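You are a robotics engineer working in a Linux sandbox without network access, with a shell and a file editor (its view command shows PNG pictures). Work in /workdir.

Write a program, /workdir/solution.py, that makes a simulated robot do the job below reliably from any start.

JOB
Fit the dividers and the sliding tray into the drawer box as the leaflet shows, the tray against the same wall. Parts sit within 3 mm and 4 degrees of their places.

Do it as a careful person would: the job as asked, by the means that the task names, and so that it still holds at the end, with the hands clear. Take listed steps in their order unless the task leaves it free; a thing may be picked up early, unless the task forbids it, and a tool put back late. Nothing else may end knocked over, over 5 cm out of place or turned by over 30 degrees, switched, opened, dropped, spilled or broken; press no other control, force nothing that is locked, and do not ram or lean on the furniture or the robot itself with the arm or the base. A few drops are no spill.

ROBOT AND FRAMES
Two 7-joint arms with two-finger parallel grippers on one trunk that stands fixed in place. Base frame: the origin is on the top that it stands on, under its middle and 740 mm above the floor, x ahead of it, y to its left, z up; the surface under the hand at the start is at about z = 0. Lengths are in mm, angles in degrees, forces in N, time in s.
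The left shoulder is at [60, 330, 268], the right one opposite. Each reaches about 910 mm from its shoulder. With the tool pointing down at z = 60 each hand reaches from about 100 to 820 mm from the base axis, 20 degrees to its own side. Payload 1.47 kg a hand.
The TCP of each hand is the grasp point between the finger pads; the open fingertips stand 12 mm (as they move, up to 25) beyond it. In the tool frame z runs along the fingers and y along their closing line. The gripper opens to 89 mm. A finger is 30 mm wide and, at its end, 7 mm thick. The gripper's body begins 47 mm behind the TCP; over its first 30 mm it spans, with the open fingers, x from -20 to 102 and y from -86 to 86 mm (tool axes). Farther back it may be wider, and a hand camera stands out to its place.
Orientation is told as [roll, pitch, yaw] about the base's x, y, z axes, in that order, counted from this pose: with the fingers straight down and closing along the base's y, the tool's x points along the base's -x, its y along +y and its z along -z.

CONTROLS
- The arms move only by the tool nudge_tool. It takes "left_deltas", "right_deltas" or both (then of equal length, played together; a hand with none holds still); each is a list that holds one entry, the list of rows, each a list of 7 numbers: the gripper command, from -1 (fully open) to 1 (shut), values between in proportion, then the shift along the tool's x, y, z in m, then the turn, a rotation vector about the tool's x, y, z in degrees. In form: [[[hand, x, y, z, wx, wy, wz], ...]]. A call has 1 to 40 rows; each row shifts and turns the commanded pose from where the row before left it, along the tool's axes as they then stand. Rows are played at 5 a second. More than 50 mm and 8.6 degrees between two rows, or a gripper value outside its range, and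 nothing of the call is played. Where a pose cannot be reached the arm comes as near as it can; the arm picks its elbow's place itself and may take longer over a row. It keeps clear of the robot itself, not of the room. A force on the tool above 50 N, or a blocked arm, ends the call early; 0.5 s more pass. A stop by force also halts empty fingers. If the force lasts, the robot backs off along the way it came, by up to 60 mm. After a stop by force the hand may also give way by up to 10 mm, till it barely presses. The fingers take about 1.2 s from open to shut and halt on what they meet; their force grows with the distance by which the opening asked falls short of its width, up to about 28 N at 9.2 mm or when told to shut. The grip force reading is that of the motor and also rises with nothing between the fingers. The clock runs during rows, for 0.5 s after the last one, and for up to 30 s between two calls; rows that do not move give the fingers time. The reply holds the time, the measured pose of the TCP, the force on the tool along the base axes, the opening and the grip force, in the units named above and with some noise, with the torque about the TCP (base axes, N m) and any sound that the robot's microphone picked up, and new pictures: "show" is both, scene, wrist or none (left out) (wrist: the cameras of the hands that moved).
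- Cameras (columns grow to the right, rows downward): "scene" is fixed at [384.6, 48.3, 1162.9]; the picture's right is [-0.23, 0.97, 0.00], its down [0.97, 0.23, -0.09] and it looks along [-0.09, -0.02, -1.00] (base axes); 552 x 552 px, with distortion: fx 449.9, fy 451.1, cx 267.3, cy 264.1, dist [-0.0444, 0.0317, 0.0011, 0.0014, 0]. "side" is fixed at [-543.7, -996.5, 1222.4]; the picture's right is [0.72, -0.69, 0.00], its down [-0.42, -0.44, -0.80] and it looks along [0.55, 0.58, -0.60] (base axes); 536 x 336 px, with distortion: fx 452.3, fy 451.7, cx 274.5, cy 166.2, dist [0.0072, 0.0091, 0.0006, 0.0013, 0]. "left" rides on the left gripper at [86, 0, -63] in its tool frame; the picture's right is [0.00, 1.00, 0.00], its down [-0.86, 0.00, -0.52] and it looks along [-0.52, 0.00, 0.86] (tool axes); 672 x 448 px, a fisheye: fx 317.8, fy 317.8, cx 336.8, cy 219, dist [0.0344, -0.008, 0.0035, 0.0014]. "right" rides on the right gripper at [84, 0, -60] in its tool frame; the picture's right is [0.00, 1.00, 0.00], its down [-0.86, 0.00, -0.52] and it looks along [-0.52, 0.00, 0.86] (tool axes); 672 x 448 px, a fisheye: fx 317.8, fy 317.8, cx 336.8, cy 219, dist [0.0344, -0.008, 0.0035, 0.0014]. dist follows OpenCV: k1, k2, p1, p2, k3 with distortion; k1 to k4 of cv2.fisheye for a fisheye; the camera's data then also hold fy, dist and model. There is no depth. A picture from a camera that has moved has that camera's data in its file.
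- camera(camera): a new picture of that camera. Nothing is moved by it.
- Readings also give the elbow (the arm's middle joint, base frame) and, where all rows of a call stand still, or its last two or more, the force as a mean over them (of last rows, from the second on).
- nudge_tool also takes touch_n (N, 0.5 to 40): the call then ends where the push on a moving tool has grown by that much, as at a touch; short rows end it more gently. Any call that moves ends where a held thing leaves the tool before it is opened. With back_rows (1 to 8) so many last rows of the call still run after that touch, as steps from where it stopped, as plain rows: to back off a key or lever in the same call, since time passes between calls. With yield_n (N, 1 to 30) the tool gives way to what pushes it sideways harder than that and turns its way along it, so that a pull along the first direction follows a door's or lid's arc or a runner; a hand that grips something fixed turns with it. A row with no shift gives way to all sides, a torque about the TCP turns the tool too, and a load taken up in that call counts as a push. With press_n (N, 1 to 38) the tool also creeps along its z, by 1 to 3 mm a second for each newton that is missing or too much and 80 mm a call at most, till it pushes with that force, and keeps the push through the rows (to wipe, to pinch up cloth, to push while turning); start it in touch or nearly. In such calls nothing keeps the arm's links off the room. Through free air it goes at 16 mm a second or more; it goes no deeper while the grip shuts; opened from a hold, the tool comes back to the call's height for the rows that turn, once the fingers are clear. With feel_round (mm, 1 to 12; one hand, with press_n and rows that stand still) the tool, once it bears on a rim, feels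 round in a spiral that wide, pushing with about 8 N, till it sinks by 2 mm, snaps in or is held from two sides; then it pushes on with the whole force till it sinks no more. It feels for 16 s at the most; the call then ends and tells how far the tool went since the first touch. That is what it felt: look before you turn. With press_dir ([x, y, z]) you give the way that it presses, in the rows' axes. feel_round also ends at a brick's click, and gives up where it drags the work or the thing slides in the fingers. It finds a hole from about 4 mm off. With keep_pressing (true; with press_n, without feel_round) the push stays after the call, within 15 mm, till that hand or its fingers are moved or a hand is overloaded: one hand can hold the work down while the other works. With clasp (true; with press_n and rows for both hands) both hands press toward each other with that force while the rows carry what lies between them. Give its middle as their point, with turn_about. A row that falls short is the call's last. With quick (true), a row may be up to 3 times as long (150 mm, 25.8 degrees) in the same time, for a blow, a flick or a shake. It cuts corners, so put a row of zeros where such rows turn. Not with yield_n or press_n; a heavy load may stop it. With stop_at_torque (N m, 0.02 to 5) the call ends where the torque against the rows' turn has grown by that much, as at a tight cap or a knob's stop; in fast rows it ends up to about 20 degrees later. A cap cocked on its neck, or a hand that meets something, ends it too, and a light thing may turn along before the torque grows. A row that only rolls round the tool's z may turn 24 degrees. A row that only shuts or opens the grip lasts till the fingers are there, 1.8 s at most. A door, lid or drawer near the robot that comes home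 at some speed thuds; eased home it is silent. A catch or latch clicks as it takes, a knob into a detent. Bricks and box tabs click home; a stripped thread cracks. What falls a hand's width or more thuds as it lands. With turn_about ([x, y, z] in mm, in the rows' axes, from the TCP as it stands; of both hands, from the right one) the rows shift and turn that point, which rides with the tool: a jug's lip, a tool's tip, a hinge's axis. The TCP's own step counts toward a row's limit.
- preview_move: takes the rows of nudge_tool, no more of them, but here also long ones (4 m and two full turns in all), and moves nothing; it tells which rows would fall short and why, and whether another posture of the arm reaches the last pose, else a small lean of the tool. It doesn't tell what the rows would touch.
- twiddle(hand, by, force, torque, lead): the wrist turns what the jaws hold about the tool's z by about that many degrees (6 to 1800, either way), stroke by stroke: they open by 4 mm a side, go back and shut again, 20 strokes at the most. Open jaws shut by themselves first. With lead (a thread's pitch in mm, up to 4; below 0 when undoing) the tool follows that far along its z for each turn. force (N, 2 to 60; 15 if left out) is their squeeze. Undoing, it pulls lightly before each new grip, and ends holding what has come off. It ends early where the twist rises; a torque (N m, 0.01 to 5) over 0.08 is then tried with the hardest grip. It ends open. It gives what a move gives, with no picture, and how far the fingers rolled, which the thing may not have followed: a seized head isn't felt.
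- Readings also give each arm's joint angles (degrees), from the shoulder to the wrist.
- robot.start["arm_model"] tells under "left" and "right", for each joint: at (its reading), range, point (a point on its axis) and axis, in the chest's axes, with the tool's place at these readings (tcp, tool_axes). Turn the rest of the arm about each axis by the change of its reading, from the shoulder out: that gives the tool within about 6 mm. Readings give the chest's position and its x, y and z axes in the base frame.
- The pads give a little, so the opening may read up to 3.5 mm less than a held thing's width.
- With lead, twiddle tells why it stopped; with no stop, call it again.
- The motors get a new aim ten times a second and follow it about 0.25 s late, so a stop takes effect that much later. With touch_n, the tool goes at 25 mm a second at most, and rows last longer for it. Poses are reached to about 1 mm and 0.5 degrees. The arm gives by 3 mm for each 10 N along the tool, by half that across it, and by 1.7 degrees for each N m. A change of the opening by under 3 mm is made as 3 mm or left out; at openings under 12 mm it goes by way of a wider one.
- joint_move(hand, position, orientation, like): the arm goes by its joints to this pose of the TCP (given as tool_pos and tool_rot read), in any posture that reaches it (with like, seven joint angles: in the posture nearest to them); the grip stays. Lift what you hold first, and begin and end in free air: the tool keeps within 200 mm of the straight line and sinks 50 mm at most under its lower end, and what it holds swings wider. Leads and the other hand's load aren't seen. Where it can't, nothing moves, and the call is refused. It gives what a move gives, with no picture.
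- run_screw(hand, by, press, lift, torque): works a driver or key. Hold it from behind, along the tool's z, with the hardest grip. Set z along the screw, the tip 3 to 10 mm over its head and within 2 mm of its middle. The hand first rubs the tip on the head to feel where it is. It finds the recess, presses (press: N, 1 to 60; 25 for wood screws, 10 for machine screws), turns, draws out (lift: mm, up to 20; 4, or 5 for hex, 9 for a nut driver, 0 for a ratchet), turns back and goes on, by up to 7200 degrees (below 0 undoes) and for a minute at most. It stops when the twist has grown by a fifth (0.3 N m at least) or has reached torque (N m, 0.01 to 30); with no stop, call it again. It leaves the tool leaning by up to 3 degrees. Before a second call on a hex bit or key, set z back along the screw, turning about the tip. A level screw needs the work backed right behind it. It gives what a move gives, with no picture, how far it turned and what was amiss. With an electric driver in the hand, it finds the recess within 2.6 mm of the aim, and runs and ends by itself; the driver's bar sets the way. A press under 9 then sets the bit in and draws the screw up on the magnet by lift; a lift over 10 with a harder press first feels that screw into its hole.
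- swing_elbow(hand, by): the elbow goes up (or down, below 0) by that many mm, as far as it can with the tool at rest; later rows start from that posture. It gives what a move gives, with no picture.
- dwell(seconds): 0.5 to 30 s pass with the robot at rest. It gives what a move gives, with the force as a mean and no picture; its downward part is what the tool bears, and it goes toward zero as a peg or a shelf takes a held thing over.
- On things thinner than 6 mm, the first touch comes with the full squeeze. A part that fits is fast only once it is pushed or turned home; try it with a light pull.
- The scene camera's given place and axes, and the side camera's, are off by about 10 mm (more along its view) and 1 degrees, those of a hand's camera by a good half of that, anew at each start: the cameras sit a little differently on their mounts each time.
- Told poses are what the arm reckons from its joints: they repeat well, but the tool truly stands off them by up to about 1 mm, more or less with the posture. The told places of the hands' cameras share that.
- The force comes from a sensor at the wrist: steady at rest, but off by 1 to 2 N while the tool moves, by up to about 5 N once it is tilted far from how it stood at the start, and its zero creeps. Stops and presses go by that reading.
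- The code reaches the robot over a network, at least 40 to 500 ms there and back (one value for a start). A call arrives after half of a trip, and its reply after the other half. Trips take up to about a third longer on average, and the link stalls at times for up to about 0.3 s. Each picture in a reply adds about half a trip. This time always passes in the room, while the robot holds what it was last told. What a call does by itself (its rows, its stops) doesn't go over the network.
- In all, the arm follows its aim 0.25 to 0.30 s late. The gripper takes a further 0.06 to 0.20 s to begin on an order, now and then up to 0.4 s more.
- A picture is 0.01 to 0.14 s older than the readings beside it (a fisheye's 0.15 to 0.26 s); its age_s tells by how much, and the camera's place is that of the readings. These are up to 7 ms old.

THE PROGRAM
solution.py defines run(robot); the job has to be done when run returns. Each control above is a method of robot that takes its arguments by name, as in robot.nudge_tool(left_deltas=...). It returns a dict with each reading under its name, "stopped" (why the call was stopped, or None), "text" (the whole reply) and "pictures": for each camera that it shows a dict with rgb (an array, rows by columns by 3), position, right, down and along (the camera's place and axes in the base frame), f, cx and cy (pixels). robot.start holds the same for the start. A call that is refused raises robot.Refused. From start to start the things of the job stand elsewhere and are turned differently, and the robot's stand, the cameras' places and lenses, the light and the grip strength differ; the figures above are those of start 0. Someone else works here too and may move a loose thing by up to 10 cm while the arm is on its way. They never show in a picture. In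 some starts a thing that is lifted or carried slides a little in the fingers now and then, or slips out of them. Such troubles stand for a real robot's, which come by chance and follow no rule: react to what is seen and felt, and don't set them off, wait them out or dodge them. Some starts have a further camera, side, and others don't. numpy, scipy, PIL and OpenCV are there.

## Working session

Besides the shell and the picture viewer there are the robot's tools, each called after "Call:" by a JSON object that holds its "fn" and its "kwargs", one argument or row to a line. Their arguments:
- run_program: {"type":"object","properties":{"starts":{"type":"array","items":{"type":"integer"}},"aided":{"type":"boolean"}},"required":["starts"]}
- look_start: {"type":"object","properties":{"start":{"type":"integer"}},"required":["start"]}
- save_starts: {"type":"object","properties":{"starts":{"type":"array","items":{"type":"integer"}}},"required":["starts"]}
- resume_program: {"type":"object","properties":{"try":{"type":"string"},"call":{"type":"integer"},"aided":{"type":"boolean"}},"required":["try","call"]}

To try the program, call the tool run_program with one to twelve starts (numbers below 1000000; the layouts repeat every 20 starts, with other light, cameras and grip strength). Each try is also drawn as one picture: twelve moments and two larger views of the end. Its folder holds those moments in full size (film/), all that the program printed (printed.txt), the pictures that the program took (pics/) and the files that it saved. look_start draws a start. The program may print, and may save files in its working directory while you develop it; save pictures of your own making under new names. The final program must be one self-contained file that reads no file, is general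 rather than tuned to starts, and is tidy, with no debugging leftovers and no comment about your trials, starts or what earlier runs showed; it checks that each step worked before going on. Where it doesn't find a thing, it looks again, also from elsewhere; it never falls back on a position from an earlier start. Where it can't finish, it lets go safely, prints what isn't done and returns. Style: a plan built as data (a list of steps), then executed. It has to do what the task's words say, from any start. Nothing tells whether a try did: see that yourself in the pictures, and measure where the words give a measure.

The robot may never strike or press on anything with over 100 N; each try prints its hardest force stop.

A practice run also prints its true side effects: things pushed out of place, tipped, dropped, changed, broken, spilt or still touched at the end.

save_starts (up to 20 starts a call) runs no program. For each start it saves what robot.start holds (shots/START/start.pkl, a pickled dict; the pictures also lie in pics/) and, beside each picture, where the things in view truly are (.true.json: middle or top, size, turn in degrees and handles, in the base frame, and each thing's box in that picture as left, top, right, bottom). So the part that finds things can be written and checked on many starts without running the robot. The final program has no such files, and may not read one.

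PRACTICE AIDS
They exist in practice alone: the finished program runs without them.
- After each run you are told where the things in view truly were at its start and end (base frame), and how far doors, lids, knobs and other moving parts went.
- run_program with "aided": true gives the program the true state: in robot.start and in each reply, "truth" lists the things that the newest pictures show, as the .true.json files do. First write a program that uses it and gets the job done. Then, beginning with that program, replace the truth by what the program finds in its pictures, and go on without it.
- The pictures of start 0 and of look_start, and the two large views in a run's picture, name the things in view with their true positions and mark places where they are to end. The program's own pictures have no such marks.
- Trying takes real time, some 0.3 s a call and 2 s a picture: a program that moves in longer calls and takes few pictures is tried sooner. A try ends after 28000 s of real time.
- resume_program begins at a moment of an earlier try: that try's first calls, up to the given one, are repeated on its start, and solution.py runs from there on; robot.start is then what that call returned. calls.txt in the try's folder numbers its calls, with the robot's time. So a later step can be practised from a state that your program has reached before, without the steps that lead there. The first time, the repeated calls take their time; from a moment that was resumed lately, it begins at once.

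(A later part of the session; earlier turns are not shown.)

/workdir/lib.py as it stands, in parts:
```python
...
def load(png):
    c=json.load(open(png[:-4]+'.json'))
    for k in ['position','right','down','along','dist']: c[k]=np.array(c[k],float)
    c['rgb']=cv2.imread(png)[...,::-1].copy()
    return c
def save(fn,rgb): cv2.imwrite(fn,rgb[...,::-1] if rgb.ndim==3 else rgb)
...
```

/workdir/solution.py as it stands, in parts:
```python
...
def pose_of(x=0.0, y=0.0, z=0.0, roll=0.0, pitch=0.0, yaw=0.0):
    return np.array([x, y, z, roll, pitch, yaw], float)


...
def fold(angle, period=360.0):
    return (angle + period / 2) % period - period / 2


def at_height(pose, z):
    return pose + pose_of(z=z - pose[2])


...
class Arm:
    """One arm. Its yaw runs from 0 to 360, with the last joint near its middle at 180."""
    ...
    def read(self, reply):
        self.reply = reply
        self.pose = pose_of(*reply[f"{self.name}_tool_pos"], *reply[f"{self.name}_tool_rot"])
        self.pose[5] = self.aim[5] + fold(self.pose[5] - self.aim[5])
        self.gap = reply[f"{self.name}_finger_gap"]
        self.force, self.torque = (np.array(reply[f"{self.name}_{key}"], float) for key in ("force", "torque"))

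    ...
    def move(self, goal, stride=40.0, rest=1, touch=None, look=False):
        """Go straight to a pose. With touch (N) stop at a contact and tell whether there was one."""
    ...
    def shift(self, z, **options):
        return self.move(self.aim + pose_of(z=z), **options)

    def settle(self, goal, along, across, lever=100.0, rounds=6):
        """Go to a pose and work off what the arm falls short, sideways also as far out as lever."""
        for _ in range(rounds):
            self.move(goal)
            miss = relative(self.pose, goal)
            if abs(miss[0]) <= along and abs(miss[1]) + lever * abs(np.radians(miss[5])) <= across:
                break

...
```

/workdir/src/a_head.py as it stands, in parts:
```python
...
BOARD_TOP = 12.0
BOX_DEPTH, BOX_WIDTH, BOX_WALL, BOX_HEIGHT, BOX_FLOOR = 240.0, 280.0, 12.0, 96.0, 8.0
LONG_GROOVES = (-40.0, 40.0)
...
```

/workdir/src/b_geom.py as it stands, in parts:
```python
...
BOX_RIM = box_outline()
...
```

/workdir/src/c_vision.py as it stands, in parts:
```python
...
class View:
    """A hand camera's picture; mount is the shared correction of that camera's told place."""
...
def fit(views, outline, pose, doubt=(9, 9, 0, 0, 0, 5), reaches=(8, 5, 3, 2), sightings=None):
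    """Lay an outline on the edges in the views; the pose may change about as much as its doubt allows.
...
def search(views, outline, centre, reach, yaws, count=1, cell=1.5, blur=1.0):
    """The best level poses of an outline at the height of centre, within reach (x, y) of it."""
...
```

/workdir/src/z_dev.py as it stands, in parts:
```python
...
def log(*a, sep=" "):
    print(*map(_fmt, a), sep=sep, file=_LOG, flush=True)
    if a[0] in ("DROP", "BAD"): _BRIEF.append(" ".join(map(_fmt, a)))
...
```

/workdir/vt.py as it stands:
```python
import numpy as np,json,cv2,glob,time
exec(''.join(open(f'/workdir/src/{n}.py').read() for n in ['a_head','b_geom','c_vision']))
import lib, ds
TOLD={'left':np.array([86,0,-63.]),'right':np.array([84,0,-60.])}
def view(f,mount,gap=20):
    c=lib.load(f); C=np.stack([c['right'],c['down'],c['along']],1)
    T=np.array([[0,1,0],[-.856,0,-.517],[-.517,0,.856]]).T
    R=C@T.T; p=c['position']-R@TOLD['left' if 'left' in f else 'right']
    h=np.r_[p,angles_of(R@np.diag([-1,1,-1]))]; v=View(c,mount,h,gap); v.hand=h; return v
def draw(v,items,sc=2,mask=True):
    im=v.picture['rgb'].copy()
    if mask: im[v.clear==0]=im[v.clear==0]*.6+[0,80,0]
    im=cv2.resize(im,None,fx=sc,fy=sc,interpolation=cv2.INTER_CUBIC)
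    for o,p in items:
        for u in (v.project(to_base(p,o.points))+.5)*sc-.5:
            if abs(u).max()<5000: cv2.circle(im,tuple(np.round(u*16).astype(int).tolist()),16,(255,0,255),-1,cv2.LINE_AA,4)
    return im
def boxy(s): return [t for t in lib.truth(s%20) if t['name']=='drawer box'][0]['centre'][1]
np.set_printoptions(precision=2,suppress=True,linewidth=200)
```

```bash
cd /workdir && grep -n "touch" proto_aided.py | head -20; awk '/=== step 1/,/=== step 2/' runs/008_start105/log.txt | sed -n '/^host/,$p' | cut -c1-150; grep -h "TRUE held" runs/008_start10[1-9]/log.txt | head -40 | cut -c1-150
```

```text
83:        r=A.go(A.cp+[0,0,z-top-32],step=5,touch_n=4)
94:        r=A.go([A.cp[0],A.cp[1],dz+floor-5],step=4,touch_n=8,tag='down')
115:    R.go(R.cp+[0,0,48+25-24-85],step=5,touch_n=4)
120:    R.go(R.cp+[0,0,-65],step=5,touch_n=5)
123:    R.go(R.cp+[0,10,0],step=1,touch_n=3)
124:    R.go(R.cp+[0,0,-3],step=1,touch_n=3)
host box [381.3   73.83 108.53   0.     0.    -0.04] 0.97 0.99 [-0.15  0.43  0.53  0.    0.    0.03]
  . l [421.9   74.16 171.5   -0.5    0.    90.29] err [ 0.3   0.04  0.1   0.1  -0.3   0.11] f [ 0.   0.1 -0.5] [-0.02  0.   -0.01] gap 6.00 t 118.50  
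offer [ 0.03 -0.3   0.1   0.1  -0.3   0.1 ] 0.00 0.00
  . l [422.05  74.18  66.55  -0.45  -0.15  90.35] err [ 0.15  0.02 86.85  0.05 -0.15  0.05] f [-0.2  0.1 -0.6] [-0.01 -0.02 -0.01] gap 6.00 t 120.60  
bottom 83.90
  . l [422.2  74.2 152.4  -0.4  -0.3  90.4] err [0.1 0.5 0.  0.  0.2 0. ] f [-0.2  1.5  1.1] [-0.12 -0.04  0.  ] gap 6.00 t 122.10  
snag [-0.2  1.4  1.6] [-0.04  0.1   0.01]
SNAG long divider (40.0, 0.0, 90.0) -0.43 0.03 0.00 -4.10
  . l [422.25  74.45 157.4   -0.4   -0.2   90.4 ] err [-0.25 -0.35  0.    0.   -0.1   0.  ] f [-0.1  0.2 -0.7] [-0.02 -0.01  0.  ] gap 6.00 t 123.30  
  . l [421.9   75.3  157.4   -0.5    0.    90.29] err [0.2  0.   0.1  0.1  0.3  0.11] f [ 0.   0.2 -0.6] [-0.03  0.   -0.01] gap 6.00 t 124.40  
offer [ 0.   -0.2   0.1   0.1   0.3   0.11] 1.13 0.00
  . l [422.    75.3   66.55  -0.45   0.15  90.35] err [-0.1  -0.4  86.45  0.05  0.05  0.05] f [ 0.2 -0.6 -0.1] [ 0.    0.02 -0.01] gap 6.00 t 125.70  
bottom 83.50
  . l [421.9  74.9 152.   -0.4   0.2  90.4] err [ 0.   0.   0.5  0.  -0.2  0. ] f [ 0.3 -1.3  1.2] [0.18 0.05 0.  ] gap 6.00 t 127.20  
snag [ 0.3 -1.5  1.8] [ 0.05 -0.21  0.01]
SNAG long divider (40.0, 0.0, 90.0) 0.81 0.74 0.00 -4.50
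  . l [421.9   74.9  157.25  -0.4    0.1   90.4 ] err [ 0.    0.4  -0.05  0.    0.2   0.  ] f [ 0.   0.1 -0.5] [-0.01  0.   -0.01] gap 6.00 t 128.40  
  . l [421.9   74.55 157.    -0.5    0.    90.29] err [-0.    0.75  0.1   0.1   0.3   0.11] f [ 0.1  0.1 -0.7] [-0.02  0.02 -0.02] gap 6.00 t 129.50  
  . l [421.9   74.55 157.    -0.5    0.    90.29] err [ 0.1  -0.35 -0.2  -0.3  -0.2  -0.39] f [ 0.1  0.1 -0.7] [-0.01  0.01 -0.01] gap 6.00 t 130.70  
  . l [421.9   74.55 157.    -0.5    0.    90.29] err [ 0.1  -0.15 -0.5   0.2  -0.2   0.11] f [ 0.1 -0.1 -0.8] [ 0.02  0.01 -0.02] gap 6.00 t 131.80  
offer [-0.15 -0.09 -0.5   0.2  -0.2   0.1 ] 0.39 0.00
  . l [421.95  74.47  66.25  -0.4   -0.1   90.35] err [-0.15 -0.07 87.25  0.1  -0.1   0.05] f [ 0.   0.1 -0.6] [ 0.    0.02 -0.01] gap 6.00 t 133.10  
bottom 84.00
  . l [421.8  74.4 152.5  -0.3  -0.2  90.4] err [0.2 0.4 0.2 0.  0.1 0. ] f [0.1 1.3 0.3] [-0.07  0.    0.01] gap 6.00 t 134.60  
snag [0.  1.4 1.1] [-0.01  0.09  0.03]
SNAG long divider (40.0, 0.0, 90.0) -0.57 0.24 0.00 -4.00
  . l [421.9   74.6  157.6   -0.3   -0.15  90.4 ] err [ 0.6   0.   -0.3   0.   -0.05  0.  ] f [-0.1  0.  -0.5] [ 0.01 -0.01 -0.02] gap 6.00 t 135.80  
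  . l [421.9   74.65 157.5   -0.5    0.    90.29] err [ 0.2  -0.35 -0.6  -0.3  -0.2   0.11] f [ 0.   0.  -0.7] [ 0.01  0.01 -0.02] gap 6.00 t 136.90  
  . l [421.9   74.65 157.5   -0.5    0.    90.29] err [-0.6  -0.15  0.1  -0.3   0.3  -0.39] f [ 0.   0.  -0.6] [ 0.    0.01 -0.02] gap 6.00 t 138.10  
  . l [421.9   74.65 157.5   -0.5    0.    90.29] err [ 0.3  -0.15 -0.2   0.2   0.3   0.11] f [ 0.   0.2 -0.7] [-0.02  0.   -0.01] gap 6.00 t 139.20  
offer [-0.15 -0.3  -0.2   0.2   0.3   0.11] 0.49 0.00
  . l [422.05  74.58  66.4   -0.4    0.15  90.35] err [ 0.45  0.52 86.3   0.   -0.25  0.05] f [ 0.1  0.1 -0.7] [-0.01  0.01 -0.01] gap 6.00 t 140.50  
bottom 83.20
  . l [422.5  75.1 151.7  -0.4  -0.1  90.4] err [-0.1  0.   0.6  0.   0.   0. ] f [0.2 0.2 1.9] [0.03 0.02 0.  ] gap 6.00 t 142.10  
snag [0.2 0.  2.6] [ 0.02 -0.05  0.01]
SNAG long divider (40.0, 0.0, 90.0) 0.13 0.93 0.00 -4.80
  . l [422.45  75.1  157.    -0.4   -0.1   90.4 ] err [-0.25 -0.2  -0.6   0.1   0.    0.  ] f [ 0.2  0.1 -0.8] [-0.02  0.03 -0.02] gap 6.00 t 143.20  
  . l [420.4   74.17 156.7   -0.5    0.    90.29] err [-0.4  -0.57 -0.3   0.1  -0.1   0.11] f [ 0.3  0.1 -0.7] [-0.01  0.05 -0.01] gap 6.00 t 144.40  
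  . l [420.4   74.17 156.7   -0.5    0.    90.29] err [-0.3  -0.47 -0.4   0.1  -0.1   0.11] f [ 0.2  0.1 -0.6] [-0.02  0.04 -0.01] gap 6.00 t 145.50  
  . l [420.4   74.17 156.7   -0.5    0.    90.29] err [-0.5   0.63  0.4  -0.4   0.3  -0.39] f [ 0.1  0.1 -0.7] [ 0.    0.02 -0.01] gap 6.00 t 146.70  
  . l [420.4   74.17 156.7   -0.5    0.    90.29] err [ 0.2   0.53  0.3   0.1  -0.1   0.11] f [-0.1  0.1 -0.7] [-0.01  0.   -0.01] gap 6.00 t 147.80  
  . l [420.4   74.17 156.7   -0.5    0.    90.29] err [ 0.3  -0.37  0.    0.1  -0.1   0.11] f [ 0.   0.2 -0.7] [-0.02  0.01 -0.01] gap 6.00 t 148.90  
  . l [420.4   74.17 156.7   -0.5    0.    90.29] err [ 0.3  -0.37  0.1   0.2  -0.1   0.11] f [ 0.   0.2 -0.6] [-0.02  0.01 -0.01] gap 6.00 t 150.10  
offer [-0.37 -0.3   0.1   0.2  -0.1   0.11] 0.00 1.50
  . l [420.55  73.98  66.55  -0.4   -0.05  90.35] err [ 0.05  0.32 84.95  0.1  -0.15 -0.05] f [-0.2 -0.2 -0.1] [ 0.02  0.03 -0.02] gap 6.00 t 151.50  
bottom 82.00
  . l [420.6  74.3  68.5  -0.3  -0.2  90.3] err [ 0.6 -0.9  0.7 -0.1  0.3 -0.2] f [-0.4  0.4  2.6] [ 0.03  0.05 -0.16] gap 6.00 t 156.60  
  . l [420.9   73.85  68.85  -0.35  -0.05  90.2 ] err [ 0.2  -0.15 -0.65 -0.05  0.15 -0.1 ] f [0.  0.1 0. ] [-0.01  0.01 -0.01] gap 14.10 t 158.20  
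  . l [421.    73.78  98.    -0.38   0.03  90.15] err [ 0.    0.42 -0.7  -0.03  0.07 -0.05] f [-0.4  0.2 -0.1] [-0.02 -0.05 -0.01] gap 14.10 t 159.10 
  . l [421.    73.99  97.65  -0.39   0.06  90.12] err [ 0.   -0.29 -0.05 -0.01  0.04 -0.02] f [0.  0.2 0. ] [-0.02  0.   -0.01] gap 0.00 t 160.60  
  . l [421.    73.84  84.    -0.39   0.08  90.11] err [ 0.3  -0.04  5.1  -0.01  0.02 -0.01] f [-0.1  0.1  0.7] [-0.01  0.01 -0.01] gap 0.00 t 162.30  
pressed -0.90 True
=== step 2 Step(part=Part(name='cross divider', length=248.0, width=6.0, height=45.0, pale=False), host='box', place=(0.0, -84.0, 0.0))
TRUE held long divider [  0.14  -0.26 -26.9 ] hold [-0.32  0.68 -4.7   0.2   0.   -0.18] -90.00 0
TRUE held long divider [  0.85   0.34 -28.3 ] hold [ 0.    0.74 -5.7   0.1  -0.2   0.  ] -90.00 0
TRUE held cross divider [  0.33  -1.3  -37.9 ] hold [  0.07   0.63 -15.6   -0.2   -0.    -0.07] 0.00 1
TRUE held cross divider [  0.65  -0.7  -26.5 ] hold [ 0.12  0.46 -4.6   0.2   0.   -0.22] 0.00 0
TRUE held cross divider [  0.45  -0.35 -27.7 ] hold [ 0.52  0.83 -5.1   0.1  -0.1  -0.02] 0.00 0
TRUE held cross divider [  0.9  -0.9 -27.9] hold [ 0.33  0.62 -5.    0.1   0.   -0.16] 0.00 0
TRUE held long divider [  0.5   -0.85 -28.1 ] hold [ 0.05  0.6  -5.6  -0.   -0.1   0.04] -90.00 0
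TRUE held long divider [ -0.04  -0.74 -34.4 ] hold [-0.17  0.76 -4.6  -0.1   0.1   0.01] -90.00 0
TRUE held cross divider [ -1.4   -0.21 -38.1 ] hold [ -0.01   0.68 -15.6   -0.1    0.1    0.02] 0.00 0
TRUE held cross divider [  0.   -0.6 -27.1] hold [ 0.32  0.7  -4.7   0.    0.    0.03] 0.00 0
TRUE held cross divider [ -1.1   -0.76 -26.5 ] hold [-0.05  0.76 -4.2   0.    0.    0.12] 0.00 0
TRUE held cross divider [  0.76  -0.8  -32.1 ] hold [ 0.35  0.24 -5.06  0.    0.    0.1 ] 0.00 0
TRUE held long divider [ -0.63   0.1  -36.6 ] hold [ 0.32 -0.38 -5.2  -0.    0.1  -0.  ] -90.00 0
TRUE held long divider [ -1.75  -0.54 -27.3 ] hold [-0.13 -0.55 -5.2  -0.1  -0.   -0.05] -90.00 0
TRUE held long divider [  0.34   0.46 -27.5 ] hold [-0.18 -0.53 -4.9  -0.2  -0.2   0.04] -90.00 0
TRUE held long divider [  0.6    0.15 -27.7 ] hold [ 0.66 -0.46 -5.1   0.    0.    0.01] -90.00 0
TRUE held cross divider [  1.2    0.27 -37.5 ] hold [  0.41  -0.21 -15.6    0.    -0.1   -0.  ] 0.00 0
TRUE held cross divider [ -0.35   0.4  -29.2 ] hold [ 0.04 -0.48 -4.5  -0.2   0.1  -0.02] 0.00 0
TRUE held cross divider [ -0.1    0.75 -27.8 ] hold [-0.06 -0.53 -5.    0.1   0.1   0.08] 0.00 0
TRUE held cross divider [  1.   -0.1 -27.5] hold [ 0.43 -0.43 -5.7   0.1  -0.    0.08] 0.00 0
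TRUE held long divider [  2.45   0.24 -26.7 ] hold [ 0.62  0.87 -4.5   0.    0.   -0.02] -90.00 0
TRUE held long divider [  1.69   0.49 -26.79] hold [-0.36  0.64 -4.49  0.5   0.   -0.34] -90.00 0
TRUE held cross divider [  0.83  -0.33 -37.5 ] hold [  0.68   0.78 -15.3   -0.3   -0.    -0.1 ] 0.00 1
TRUE held cross divider [  0.3   0.1 -27.6] hold [ 0.15  0.99 -5.1   0.1   0.   -0.22] 0.00 0
TRUE held cross divider [  0.55  -0.8  -27.9 ] hold [-0.02  0.5  -5.1   0.   -0.1  -0.26] 0.00 0
TRUE held cross divider [ -0.1   -0.35 -27.6 ] hold [-0.19  0.73 -5.6   0.1   0.   -0.35] 0.00 0
TRUE held cross divider [  0.55  -0.7  -27.6 ] hold [-0.12  0.79 -4.3  -0.3   0.1  -0.32] 0.00 0
TRUE held long divider [ -1.05   0.31 -26.6 ] hold [-0.04 -0.29 -4.4  -0.2   0.1   0.16] -90.00 0
TRUE held long divider [ -0.9   -0.25 -27.6 ] hold [-0.21 -0.1  -5.3  -0.1   0.    0.22] -90.00 0
TRUE held cross divider [ -1.17   0.63 -38.  ] hold [ -0.4  -0.5 -15.5  -0.1   0.1   0. ] 0.00 0
TRUE held cross divider [  0.04   0.35 -26.6 ] hold [ 0.14 -0.35 -4.7   0.    0.    0.  ] 0.00 0
TRUE held cross divider [ -0.8    0.74 -27.9 ] hold [ 0.33 -0.18 -6.    0.2  -0.    0.07] 0.00 0
TRUE held cross divider [ -1.09   0.05 -26.9 ] hold [-0.03 -0.04 -4.8   0.1   0.2   0.16] 0.00 0
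TRUE held long divider [ -0.2    0.59 -26.9 ] hold [ 0.04  1.54 -4.1   0.1   0.1  -0.26] -90.00 0
TRUE held long divider [ -0.55   0.25 -28.  ] hold [-0.12  1.36 -5.7   0.    0.   -0.16] -90.00 0
TRUE held cross divider [  0.5   0.2 -38.1] hold [  0.42   1.15 -15.7    0.     0.    -0.23] 0.00 1
TRUE held cross divider [  0.25   0.46 -27.  ] hold [ 0.6   1.23 -4.21 -0.2   0.1  -0.23] 0.00 0
TRUE held cross divider [ -0.15   0.7  -27.3 ] hold [-0.61  1.39 -4.5   0.   -0.2  -0.  ] 0.00 0
TRUE held cross divider [ -0.6   -1.03 -43.8 ] hold [ 0.06  1.33 -4.2   0.2  -0.1  -0.17] 0.00 2
TRUE held long divider [ -0.85   0.55 -27.8 ] hold [ 0.48 -0.73 -5.   -0.1   0.1  -0.06] -90.00 0
```

```bash
cd /workdir && grep -n -E "^ *(2[0-9]|3[0-9])\b" runs/008_start104/calls.txt | cut -c1-100 | head -24; awk '/=== step 0/,/=== step 1/' runs/008_start104/log.txt | sed -n '/^close/,$p' | cut -c1-150
```

```text
20:20 55.5 s nudge_tool
21:21 56.9 s nudge_tool
22:22 63.2 s nudge_tool
23:23 64.9 s nudge_tool
24:24 65.7 s nudge_tool
25:25 67.4 s nudge_tool
26:26 69.1 s nudge_tool
27:27 70.8 s nudge_tool
28:28 74.3 s nudge_tool
29:29 76.0 s nudge_tool
30:30 78.0 s nudge_tool
31:31 79.7 s nudge_tool
32:32 81.1 s nudge_tool
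33:33 83.2 s nudge_tool
34:34 85.0 s nudge_tool
35:35 86.6 s nudge_tool
36:36 88.1 s nudge_tool
37:37 92.2 s nudge_tool
38:38 93.6 s nudge_tool
39:39 99.8 s nudge_tool
close [371.1  294.1   57.     0.     0.   180.04] 0.97 1.00 [ 0.19  0.14  0.    0.    0.   -0.05]
  . l [371.1  294.1   88.94   0.     0.   180.04] err [ 0.3   0.1  -0.04  0.2   0.2   0.06] f [-0.2 -0.5 -0.2] [ 0.07 -0.03  0.01] gap 19.80 t 45.10  
  . l [371.25 294.15  61.96   0.1    0.1  180.07] err [-0.35 -0.15 -0.06  0.    0.1   0.03] f [ 0.1 -0.1  0. ] [0.02 0.   0.01] gap 19.80 t 47.20  
  . l [371.07 294.08  61.93   0.1    0.15 180.09] err [-0.17 -0.08 -0.03  0.1   0.05  0.01] f [ 0.1 -0.2  0. ] [ 0.01 -0.01  0.01] gap 6.10 t 49.00 PI
held [371.1  294.51  57.     0.     0.   180.14] 1.00 0.00 [0.   0.41 0.   0.   0.   0.09] [-0.18 -0.53 -4.9  -0.2  -0.2   0.04]
  . l [370.99 294.04  86.92   0.15   0.18 180.09] err [ 1.01  0.16  0.48 -0.45 -0.28  0.01] f [ 0.1 -0.5 -0.3] [0.07 0.   0.02] gap 6.10 t 50.60  
  . l [371.49 294.12 177.9   -0.07   0.04 180.1 ] err [-0.69  0.38 -0.3  -0.23 -0.34  0.  ] f [-0.2 -0.4 -1.2] [ 0.06 -0.03  0.01] gap 6.10 t 52.10  
TRUE held long divider [  0.34   0.46 -27.5 ] hold [-0.18 -0.53 -4.9  -0.2  -0.2   0.04] -90.00 0
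TRUE host sliding tray [371.0, -221.0, 30.0] -90.00
TRUE host drawer box [371.0, 24.0, 62.0] -90.00
  . l [341.19 -36.87 177.9    0.2    0.2   90.1 ] err [-0.59 -0.23  0.6   0.1   0.3   0.  ] f [-0.2 -0.2 -0.6] [ 0.03 -0.03  0.01] gap 6.10 t 55.50 PI
host box [381.68  25.07 107.98   0.     0.     0.09] 0.98 0.99 [ 0.13  0.05 -0.02  0.    0.   -0.05]
  . l [341.17  25.21 171.9    0.2    0.2   90.05] err [ 0.43  0.29  0.3  -0.   -0.1  -0.05] f [-0.3 -0.2 -0.8] [ 0.03 -0.06  0.01] gap 6.10 t 56.90  
offer [ 0.29 -0.43  0.3   0.   -0.1  -0.05] 0.00 0.00
  . l [341.38  25.35  67.05   0.2    0.15  90.03] err [-0.18 -0.25  2.55 -0.   -0.05  0.07] f [ 0.  -0.3  0.5] [0.04 0.   0.02] gap 6.10 t 63.20  stop
bottom -0.30
  . l [341.2  25.1  69.6   0.2   0.1  90.1] err [0. 0. 0. 0. 0. 0.] f [ 0.  -0.2 -0.1] [0.04 0.   0.01] gap 14.10 t 64.90  
  . l [341.2  25.1  98.    0.2   0.1  90.1] err [-0.1  0.2 -0.1  0.   0.1  0. ] f [-0.6  0.  -0.5] [ 0.02 -0.09  0.  ] gap 14.10 t 65.70  
  . l [341.15  25.2   97.95   0.2    0.15  90.1 ] err [ 0.05 -0.2   0.25  0.    0.05  0.  ] f [ 0.2 -0.5 -0.1] [0.07 0.03 0.01] gap 0.00 t 67.40  
  . l [341.17  25.1   84.     0.2    0.18  90.1 ] err [ 0.63 -0.4   4.6   0.    0.02  0.  ] f [-0.4 -0.2  0.5] [ 0.05 -0.05  0.  ] gap 0.00 t 69.10  s
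pressed -1.40 True
=== step 1 Step(part=Part(name='long divider', length=288.0, width=6.0, height=45.0, pale=True), host='box', place=(40.0, 0.0, 90.0))
```

```bash
cd /workdir && cat > exp.py <<'EOF'
import sys
src=''.join(open(f'/workdir/src/{n}.py').read() for n in sys.argv[2:] or ['a_head','b_geom','c_vision','d_arm'])
open('/workdir/solution.py','w').write(src+open('/workdir/src/z_dev.py').read()+open(sys.argv[1]).read())
EOF
mkdir -p ex; cat > ex/e1.py <<'EOF'

def run(robot):
    A=Arm(robot,'left',1); A.aim[5]=A.pose[5]=90+fold(A.pose[5]-90); A.grip=1.0
    c=pose_of(341.2,25.1,108+49.9,0.2,0.15,90.05)
    for dx,dy in [(0,0),(0,1),(0,1.5),(0,2),(0,3),(0,4),(0,6),(0,-1),(0,-1.5),(0,-2),(0,-3),(1,0),(2,0),(3,0),(4,0),(-1,0),(-2,0),(-3,0)]:
        g=c+pose_of(dx,dy,2)
        A.settle(g,0.3,0.6,100,4); A.shift(0,rest=3); f0,t0=A.force,A.torque
        out=[]
        for k in range(10):
            A.aim[:2]=g[:2]; A.aim[3:]=g[3:]
            A.shift(-1.2,rest=3); f=A.force-f0; t=A.torque-t0
            if np.linalg.norm(f)>0.6: out.append("z%.1f xy%.1f,%.1f f%.1f,%.1f,%.1f t%.2f,%.2f"%(A.pose[2]-c[2],*(A.pose-c)[:2],*f,t[0],t[2]))
            if f[2]>1.8: break
        print(dx,dy,' | '.join(out[:1]+out[1:][-2:]), 'end %.1f'%(A.pose[2]-c[2]))
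        A.move(at_height(A.aim,c[2]+3))
EOF
python3 exp.py ex/e1.py
```

```text
(no output)
```

Call:
{"fn": "resume_program", "kwargs": {
  "try": "008_start104",
  "call": 21,
  "aided": true
}}

```text
start 104: the program ran to its end; ended at 360 s after 222 calls; force stops 0; side effects: tea long1 is still touched; picture: runs/009_start104/film.png
truly, at the start (base frame, mm): long divider middle [371.0, 293.0, 35.0], turned 0.0 degrees; long divider middle [371.0, 401.0, 35.0], turned 0.0 degrees; cross divider middle [371.0, 221.0, 35.0], turned 0.0 degrees; cross divider middle [371.0, 257.0, 35.0], turned 0.0 degrees; cross divider middle [371.0, 329.0, 35.0], turned 0.0 degrees; cross divider middle [371.0, 365.0, 35.0], turned 0.0 degrees; sliding tray middle [371.0, -221.0, 30.0], turned -90.0 degrees; tray divider middle [301.0, -314.0, 27.0], turned 0.0 degrees; tray divider middle [441.0, -314.0, 27.0], turned 0.0 degrees; tray divider middle [371.0, -354.0, 27.0], turned 0.0 degrees; drawer box middle [371.0, 24.0, 62.0], turned -90.0 degrees; drawer kit board middle [371.0, 24.0, 13.0], turned -90.0 degrees; drawer leaflet middle [645.0, -311.0, 133.0], turned -91.0 degrees; carton leaflet middle [676.0, 195.0, 133.0], turned 90.0 degrees
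truly, at the end (base frame, mm): long divider middle [338.0, 25.0, 133.0], turned -90.0 degrees; long divider middle [371.0, 401.0, 35.0], turned 0.0 degrees; cross divider middle [371.0, 221.0, 35.0], turned 0.0 degrees; cross divider middle [371.0, 257.0, 35.0], turned 0.0 degrees; cross divider middle [371.0, 329.0, 35.0], turned 0.0 degrees; cross divider middle [371.0, 365.0, 35.0], turned 0.0 degrees; sliding tray middle [371.0, -221.0, 30.0], turned -90.0 degrees; tray divider middle [301.0, -314.0, 27.0], turned 0.0 degrees; tray divider middle [441.0, -314.0, 27.0], turned 0.0 degrees; tray divider middle [371.0, -354.0, 27.0], turned 0.0 degrees; drawer box middle [371.0, 24.0, 62.0], turned -90.0 degrees; drawer kit board middle [371.0, 24.0, 13.0], turned -90.0 degrees; carton leaflet middle [676.0, 195.0, 133.0], turned 90.0 degrees; drawer leaflet middle [645.0, -311.0, 133.0], turned -91.0 degrees
0 0 z-5.4 xy0.4,-0.3 f-0.8,0.0,0.5 t0.05,0.04 | z-6.9 xy0.1,0.4 f-0.7,-1.2,1.6 t0.18,0.04 | z-8.3 xy0.0,0.1 f-0.5,-1.9,2.8 t0.27,0.04 end -8.3
0 1 z-7.0 xy0.4,0.6 f-0.2,-0.8,0.2 t-0.05,0.02 end -9.4
0 1.5 z-6.7 xy-0.1,1.0 f0.2,-2.3,2.1 t0.19,0.00 end -6.7
0 2 z-2.8 xy0.3,1.8 f0.3,0.2,0.5 t-0.03,0.00 | z-5.7 xy0.3,1.7 f0.4,-1.4,1.7 t0.13,0.00 | z-7.1 xy0.3,1.3 f0.2,-2.1,2.9 t0.27,-0.01 end -7.1
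0 3 z-6.1 xy0.1,3.2 f0.0,-0.6,1.9 t0.16,0.01 end -6.1
0 4 z-6.8 xy0.5,4.1 f-0.1,-0.7,1.5 t0.19,0.01 | z-8.2 xy0.3,4.0 f0.1,-1.1,2.3 t0.30,0.00 end -8.2
0 6 z-7.3 xy-0.2,5.7 f0.2,-0.2,0.6 t0.13,-0.01 | z-8.2 xy0.0,5.6 f0.0,-0.7,2.3 t0.29,0.01 end -8.2
0 -1 z-7.6 xy-0.3,-0.8 f1.1,0.6,0.4 t-0.02,0.11 | z-8.8 xy-0.1,-1.1 f0.5,-0.1,0.4 t-0.05,0.09 end -9.7
0 -1.5 z-5.4 xy0.4,-2.0 f0.6,0.2,0.4 t-0.01,-0.01 | z-8.9 xy0.1,-1.7 f0.4,-0.2,0.4 t0.03,-0.01 end -9.9
0 -2  end -9.6
0 -3 z-3.5 xy0.7,-3.2 f0.2,1.0,1.4 t-0.15,-0.02 | z-4.0 xy0.6,-3.1 f0.1,1.7,2.6 t-0.30,-0.03 end -4.0
1 0 z-6.4 xy1.0,0.0 f0.0,0.4,0.8 t0.09,0.02 | z-7.0 xy1.0,-0.3 f0.0,-0.7,1.9 t0.21,0.00 end -7.0
2 0 z-1.8 xy2.3,-0.2 f0.4,0.1,0.6 t-0.09,0.00 | z-2.3 xy2.4,-0.7 f0.1,-0.6,1.4 t-0.19,0.01 | z-3.4 xy2.6,-0.1 f-0.1,-0.7,2.5 t-0.35,-0.01 end -3.4
3 0 z-3.4 xy2.8,-0.2 f0.3,-0.5,1.2 t-0.21,0.01 | z-4.4 xy3.0,-0.5 f0.4,0.4,3.0 t-0.34,0.00 end -4.4
4 0 z-3.6 xy3.4,-0.3 f0.0,-0.2,1.0 t-0.16,0.00 | z-4.6 xy3.6,-0.3 f-0.3,1.1,2.1 t-0.35,-0.02 end -4.6
-1 0 z-7.9 xy-0.5,0.2 f0.2,-0.8,0.6 t0.02,0.01 | z-8.3 xy-0.8,0.0 f2.5,-0.2,1.9 t0.10,0.00 end -8.3
-2 0 z-4.4 xy-2.4,0.4 f0.1,-0.6,1.5 t-0.25,0.04 | z-4.5 xy-2.3,0.2 f-0.7,1.2,5.0 t-0.16,-0.03 end -4.5
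-3 0 z-4.3 xy-3.2,-0.3 f0.4,-0.4,1.0 t-0.12,0.00 | z-4.5 xy-3.0,-0.5 f0.1,-0.8,3.3 t-0.01,-0.03 end -4.5
```

```bash
cd /workdir && cat > ex/e2.py <<'EOF'

def run(robot):
    A=Arm(robot,'left',1); A.aim[5]=A.pose[5]=90+fold(A.pose[5]-90); A.grip=1.0
    c=pose_of(341.2,25.1,175,0,0,90)
    def raw(g,**k):
        A.move(g,**k); A.aim=g.copy(); return A.pose-g
    raw(c+pose_of(z=30)); raw(c)
    print('yaw steps', [round(float(raw(c+pose_of(yaw=a))[5]+a),1) for a in [*np.arange(0,1.3,.1),*np.arange(1.2,-.1,-.1)]])
    print('x steps', [round(float(raw(c+pose_of(x=a))[0]+a),1) for a in [*np.arange(0,2.6,.2),*np.arange(2.4,-.1,-.2)]])
    print('y steps', [round(float(raw(c+pose_of(y=a))[1]+a),1) for a in [*np.arange(0,2.6,.2),*np.arange(2.4,-.1,-.2)]])
    rng=np.random.default_rng(0)
    for name,off,kw in (('z12',pose_of(z=12),dict()),('z12 slow',pose_of(z=12),dict(stride=4)),('z12+rot',pose_of(3,3,12,1.5,1.5,2),dict()),('z12+rot slow',pose_of(3,3,12,1.5,1.5,2),dict(stride=4)),('z12 rest5',pose_of(z=12),dict(rest=5))):
        E=[]
        for i in range(8):
            g=c+pose_of(*rng.uniform(-1,1,3),*rng.uniform(-.3,.3,3))
            raw(g+off,rest=0); E.append(raw(g,**kw))
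        print(name,np.mean(E,0),np.std(E,0))
EOF
python3 exp.py ex/e2.py
```

```text
(no output)
```

Call:
{"fn": "resume_program", "kwargs": {
  "try": "008_start104",
  "call": 21,
  "aided": true
}}

```text
start 104: the program ran to its end; ended at 236 s after 160 calls; force stops 0; side effects: tea long1 is still touched; picture: runs/010_start104/film.png
truly, at the start (base frame, mm): long divider middle [371.0, 293.0, 35.0], turned 0.0 degrees; long divider middle [371.0, 401.0, 35.0], turned 0.0 degrees; cross divider middle [371.0, 221.0, 35.0], turned 0.0 degrees; cross divider middle [371.0, 257.0, 35.0], turned 0.0 degrees; cross divider middle [371.0, 329.0, 35.0], turned 0.0 degrees; cross divider middle [371.0, 365.0, 35.0], turned 0.0 degrees; sliding tray middle [371.0, -221.0, 30.0], turned -90.0 degrees; tray divider middle [301.0, -314.0, 27.0], turned 0.0 degrees; tray divider middle [441.0, -314.0, 27.0], turned 0.0 degrees; tray divider middle [371.0, -354.0, 27.0], turned 0.0 degrees; drawer box middle [371.0, 24.0, 62.0], turned -90.0 degrees; drawer kit board middle [371.0, 24.0, 13.0], turned -90.0 degrees; drawer leaflet middle [645.0, -311.0, 133.0], turned -91.0 degrees; carton leaflet middle [676.0, 195.0, 133.0], turned 90.0 degrees
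truly, at the end (base frame, mm): long divider middle [340.0, 25.0, 148.0], turned -90.0 degrees; long divider middle [371.0, 401.0, 35.0], turned 0.0 degrees; cross divider middle [371.0, 221.0, 35.0], turned 0.0 degrees; cross divider middle [371.0, 257.0, 35.0], turned 0.0 degrees; cross divider middle [371.0, 329.0, 35.0], turned 0.0 degrees; cross divider middle [371.0, 365.0, 35.0], turned 0.0 degrees; sliding tray middle [371.0, -221.0, 30.0], turned -90.0 degrees; tray divider middle [301.0, -314.0, 27.0], turned 0.0 degrees; tray divider middle [441.0, -314.0, 27.0], turned 0.0 degrees; tray divider middle [371.0, -354.0, 27.0], turned 0.0 degrees; drawer box middle [371.0, 24.0, 62.0], turned -90.0 degrees; drawer kit board middle [371.0, 24.0, 13.0], turned -90.0 degrees; carton leaflet middle [676.0, 195.0, 133.0], turned 90.0 degrees; drawer leaflet middle [645.0, -311.0, 133.0], turned -91.0 degrees
yaw steps [0.0, 0.0, 0.0, -0.0, 0.5, 0.5, 0.5, 0.5, 0.5, 1.0, 1.0, 1.0, 1.0, 1.0, 1.0, 1.0, 1.0, 1.0, 0.5, 0.5, 0.5, 0.5, 0.5, 0.0, 0.0, -0.0]
x steps [-0.6, -0.6, -0.6, -0.2, -0.2, 1.1, 1.0, 1.0, 1.0, 1.0, 1.9, 1.8, 1.8, 1.8, 1.8, 1.8, 1.8, 0.9, 1.0, 1.0, 1.0, 1.0, -0.2, -0.1, -0.1, -0.1]
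y steps [-0.5, -0.5, -0.5, -0.5, 0.6, 0.5, 0.5, 0.5, 0.5, 1.7, 1.6, 1.6, 1.6, 1.6, 1.6, 1.6, 1.6, 1.6, 0.3, 0.4, 0.4, 0.4, 0.4, 0.4, -0.5, -0.5]
z12 [-0.33 -0.54  0.3  -0.02 -0.01 -0.06] [0.13 0.2  0.22 0.1  0.11 0.12]
z12 slow [-0.23 -0.79  0.12 -0.08 -0.01 -0.15] [0.38 0.17 0.28 0.12 0.1  0.17]
z12+rot [-0.41 -1.04  0.32 -0.11  0.09 -0.05] [0.31 0.28 0.33 0.1  0.14 0.08]
z12+rot slow [-0.22 -0.93  0.78 -0.07  0.03 -0.02] [0.19 0.29 0.25 0.11 0.06 0.15]
z12 rest5 [-0.17 -0.91  1.35 -0.02 -0.01 -0.01] [0.18 0.2  0.23 0.08 0.08 0.15]
```

```bash
cd /workdir && sed -i 's/BOX_DEPTH, BOX_WIDTH, BOX_WALL, BOX_HEIGHT, BOX_FLOOR = 240.0, 280.0, 12.0, 96.0, 8.0/BOX_DEPTH, BOX_WIDTH, BOX_WALL, BOX_HEIGHT, BOX_FLOOR = 240.0, 280.0, 12.0, 92.0, 8.0/' src/a_head.py && cat > ds8.py <<'EOF'
import re,glob,numpy as np
from vt import *
def arr(t): return np.array([float(v) for v in t.split()])
def index(d):
    """list of dicts: file, pose, gap, tag (next log line), truth lines"""
    L=open(d+'/log.txt').read().split('\n')
    fs=sorted((f for f in glob.glob(d+'/pics/*.png') if not f.split('/')[-1].startswith('000')),key=lambda f:int(f.split('/')[-1].split('_')[0]))
    out=[];step=None
    for i,l in enumerate(L):
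        if l.startswith('=== step'): step=int(l.split()[2])
        if l.startswith('  . ') and ' PIC' in l:
            m=re.match(r'  \. (.) \[(.*?)\] err \[(.*?)\].*gap ([\d.]+)',l)
            nxt=L[i+1]
            tr=[x for x in L[max(0,i-4):i] if x.startswith('TRUE')]
            out.append(dict(arm=m[1],pose=arr(m[2])+arr(m[3]),gap=float(m[4]),next=nxt,true=tr,step=step))
    assert len(out)==len(fs),(len(out),len(fs))
    for o,f in zip(out,fs): o['file']=f
    return out
def mk(o,mount):
    return View(lib.load(o['file']),mount,o['pose'],o['gap'])
def calib(I,arm,by):
    S=[o for o in I if o['arm']==arm and o['next'].startswith('sighting')][:6]
    mount=np.zeros(6); V=[mk(o,mount) for o in S]
    sg=[arr(re.search(r'\[(.*?)\]',o['next'])[1]) for o in S]
    f=fit(V,BOX_RIM,pose_of(381,by,BOARD_TOP+BOX_HEIGHT),(15,15,.3,0,0,5),(30,5,3,2),sg)
    return mount,f,V
EOF
cat > t8.py <<'EOF'
from ds8 import *
from PIL import Image
ims=[]
for s in (101,105,107):
    I=index(f'runs/008_start{s}')
    m,f,V=calib(I,'l',boxy(s)); print(s,f,m)
    A=[o for o in I if o['next'].startswith('host box') and o['gap']>3]
    for o in (A[0],A[3]): ims.append(lib.load(o['file'])['rgb'])
Image.fromarray(np.concatenate([np.concatenate(ims[i:i+2],1) for i in (0,2,4)],0)).save('tmp/a.png')
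EOF
python3 t8.py
```

```text
101 Fit(pose=array([381.28,  22.93, 103.99,   0.  ,   0.  ,   0.01]), side=np.float64(0.9813302217036173), end=np.float64(0.9656946826758147)) [ 8.49 -0.41  1.6   0.27  0.29  0.03]
105 Fit(pose=array([381.79,  73.65, 104.01,   0.  ,   0.  ,  -0.07]), side=np.float64(0.9372822299651568), end=np.float64(0.9859402460456942)) [-6.2  -5.92  7.   -0.26  0.04 -0.02]
107 Fit(pose=array([381.57,  73.56, 104.02,   0.  ,   0.  ,  -0.06]), side=np.float64(0.9313953488372093), end=np.float64(0.9929947460595446)) [-0.71 -6.74  3.94 -0.23 -0.42  0.2 ]
```

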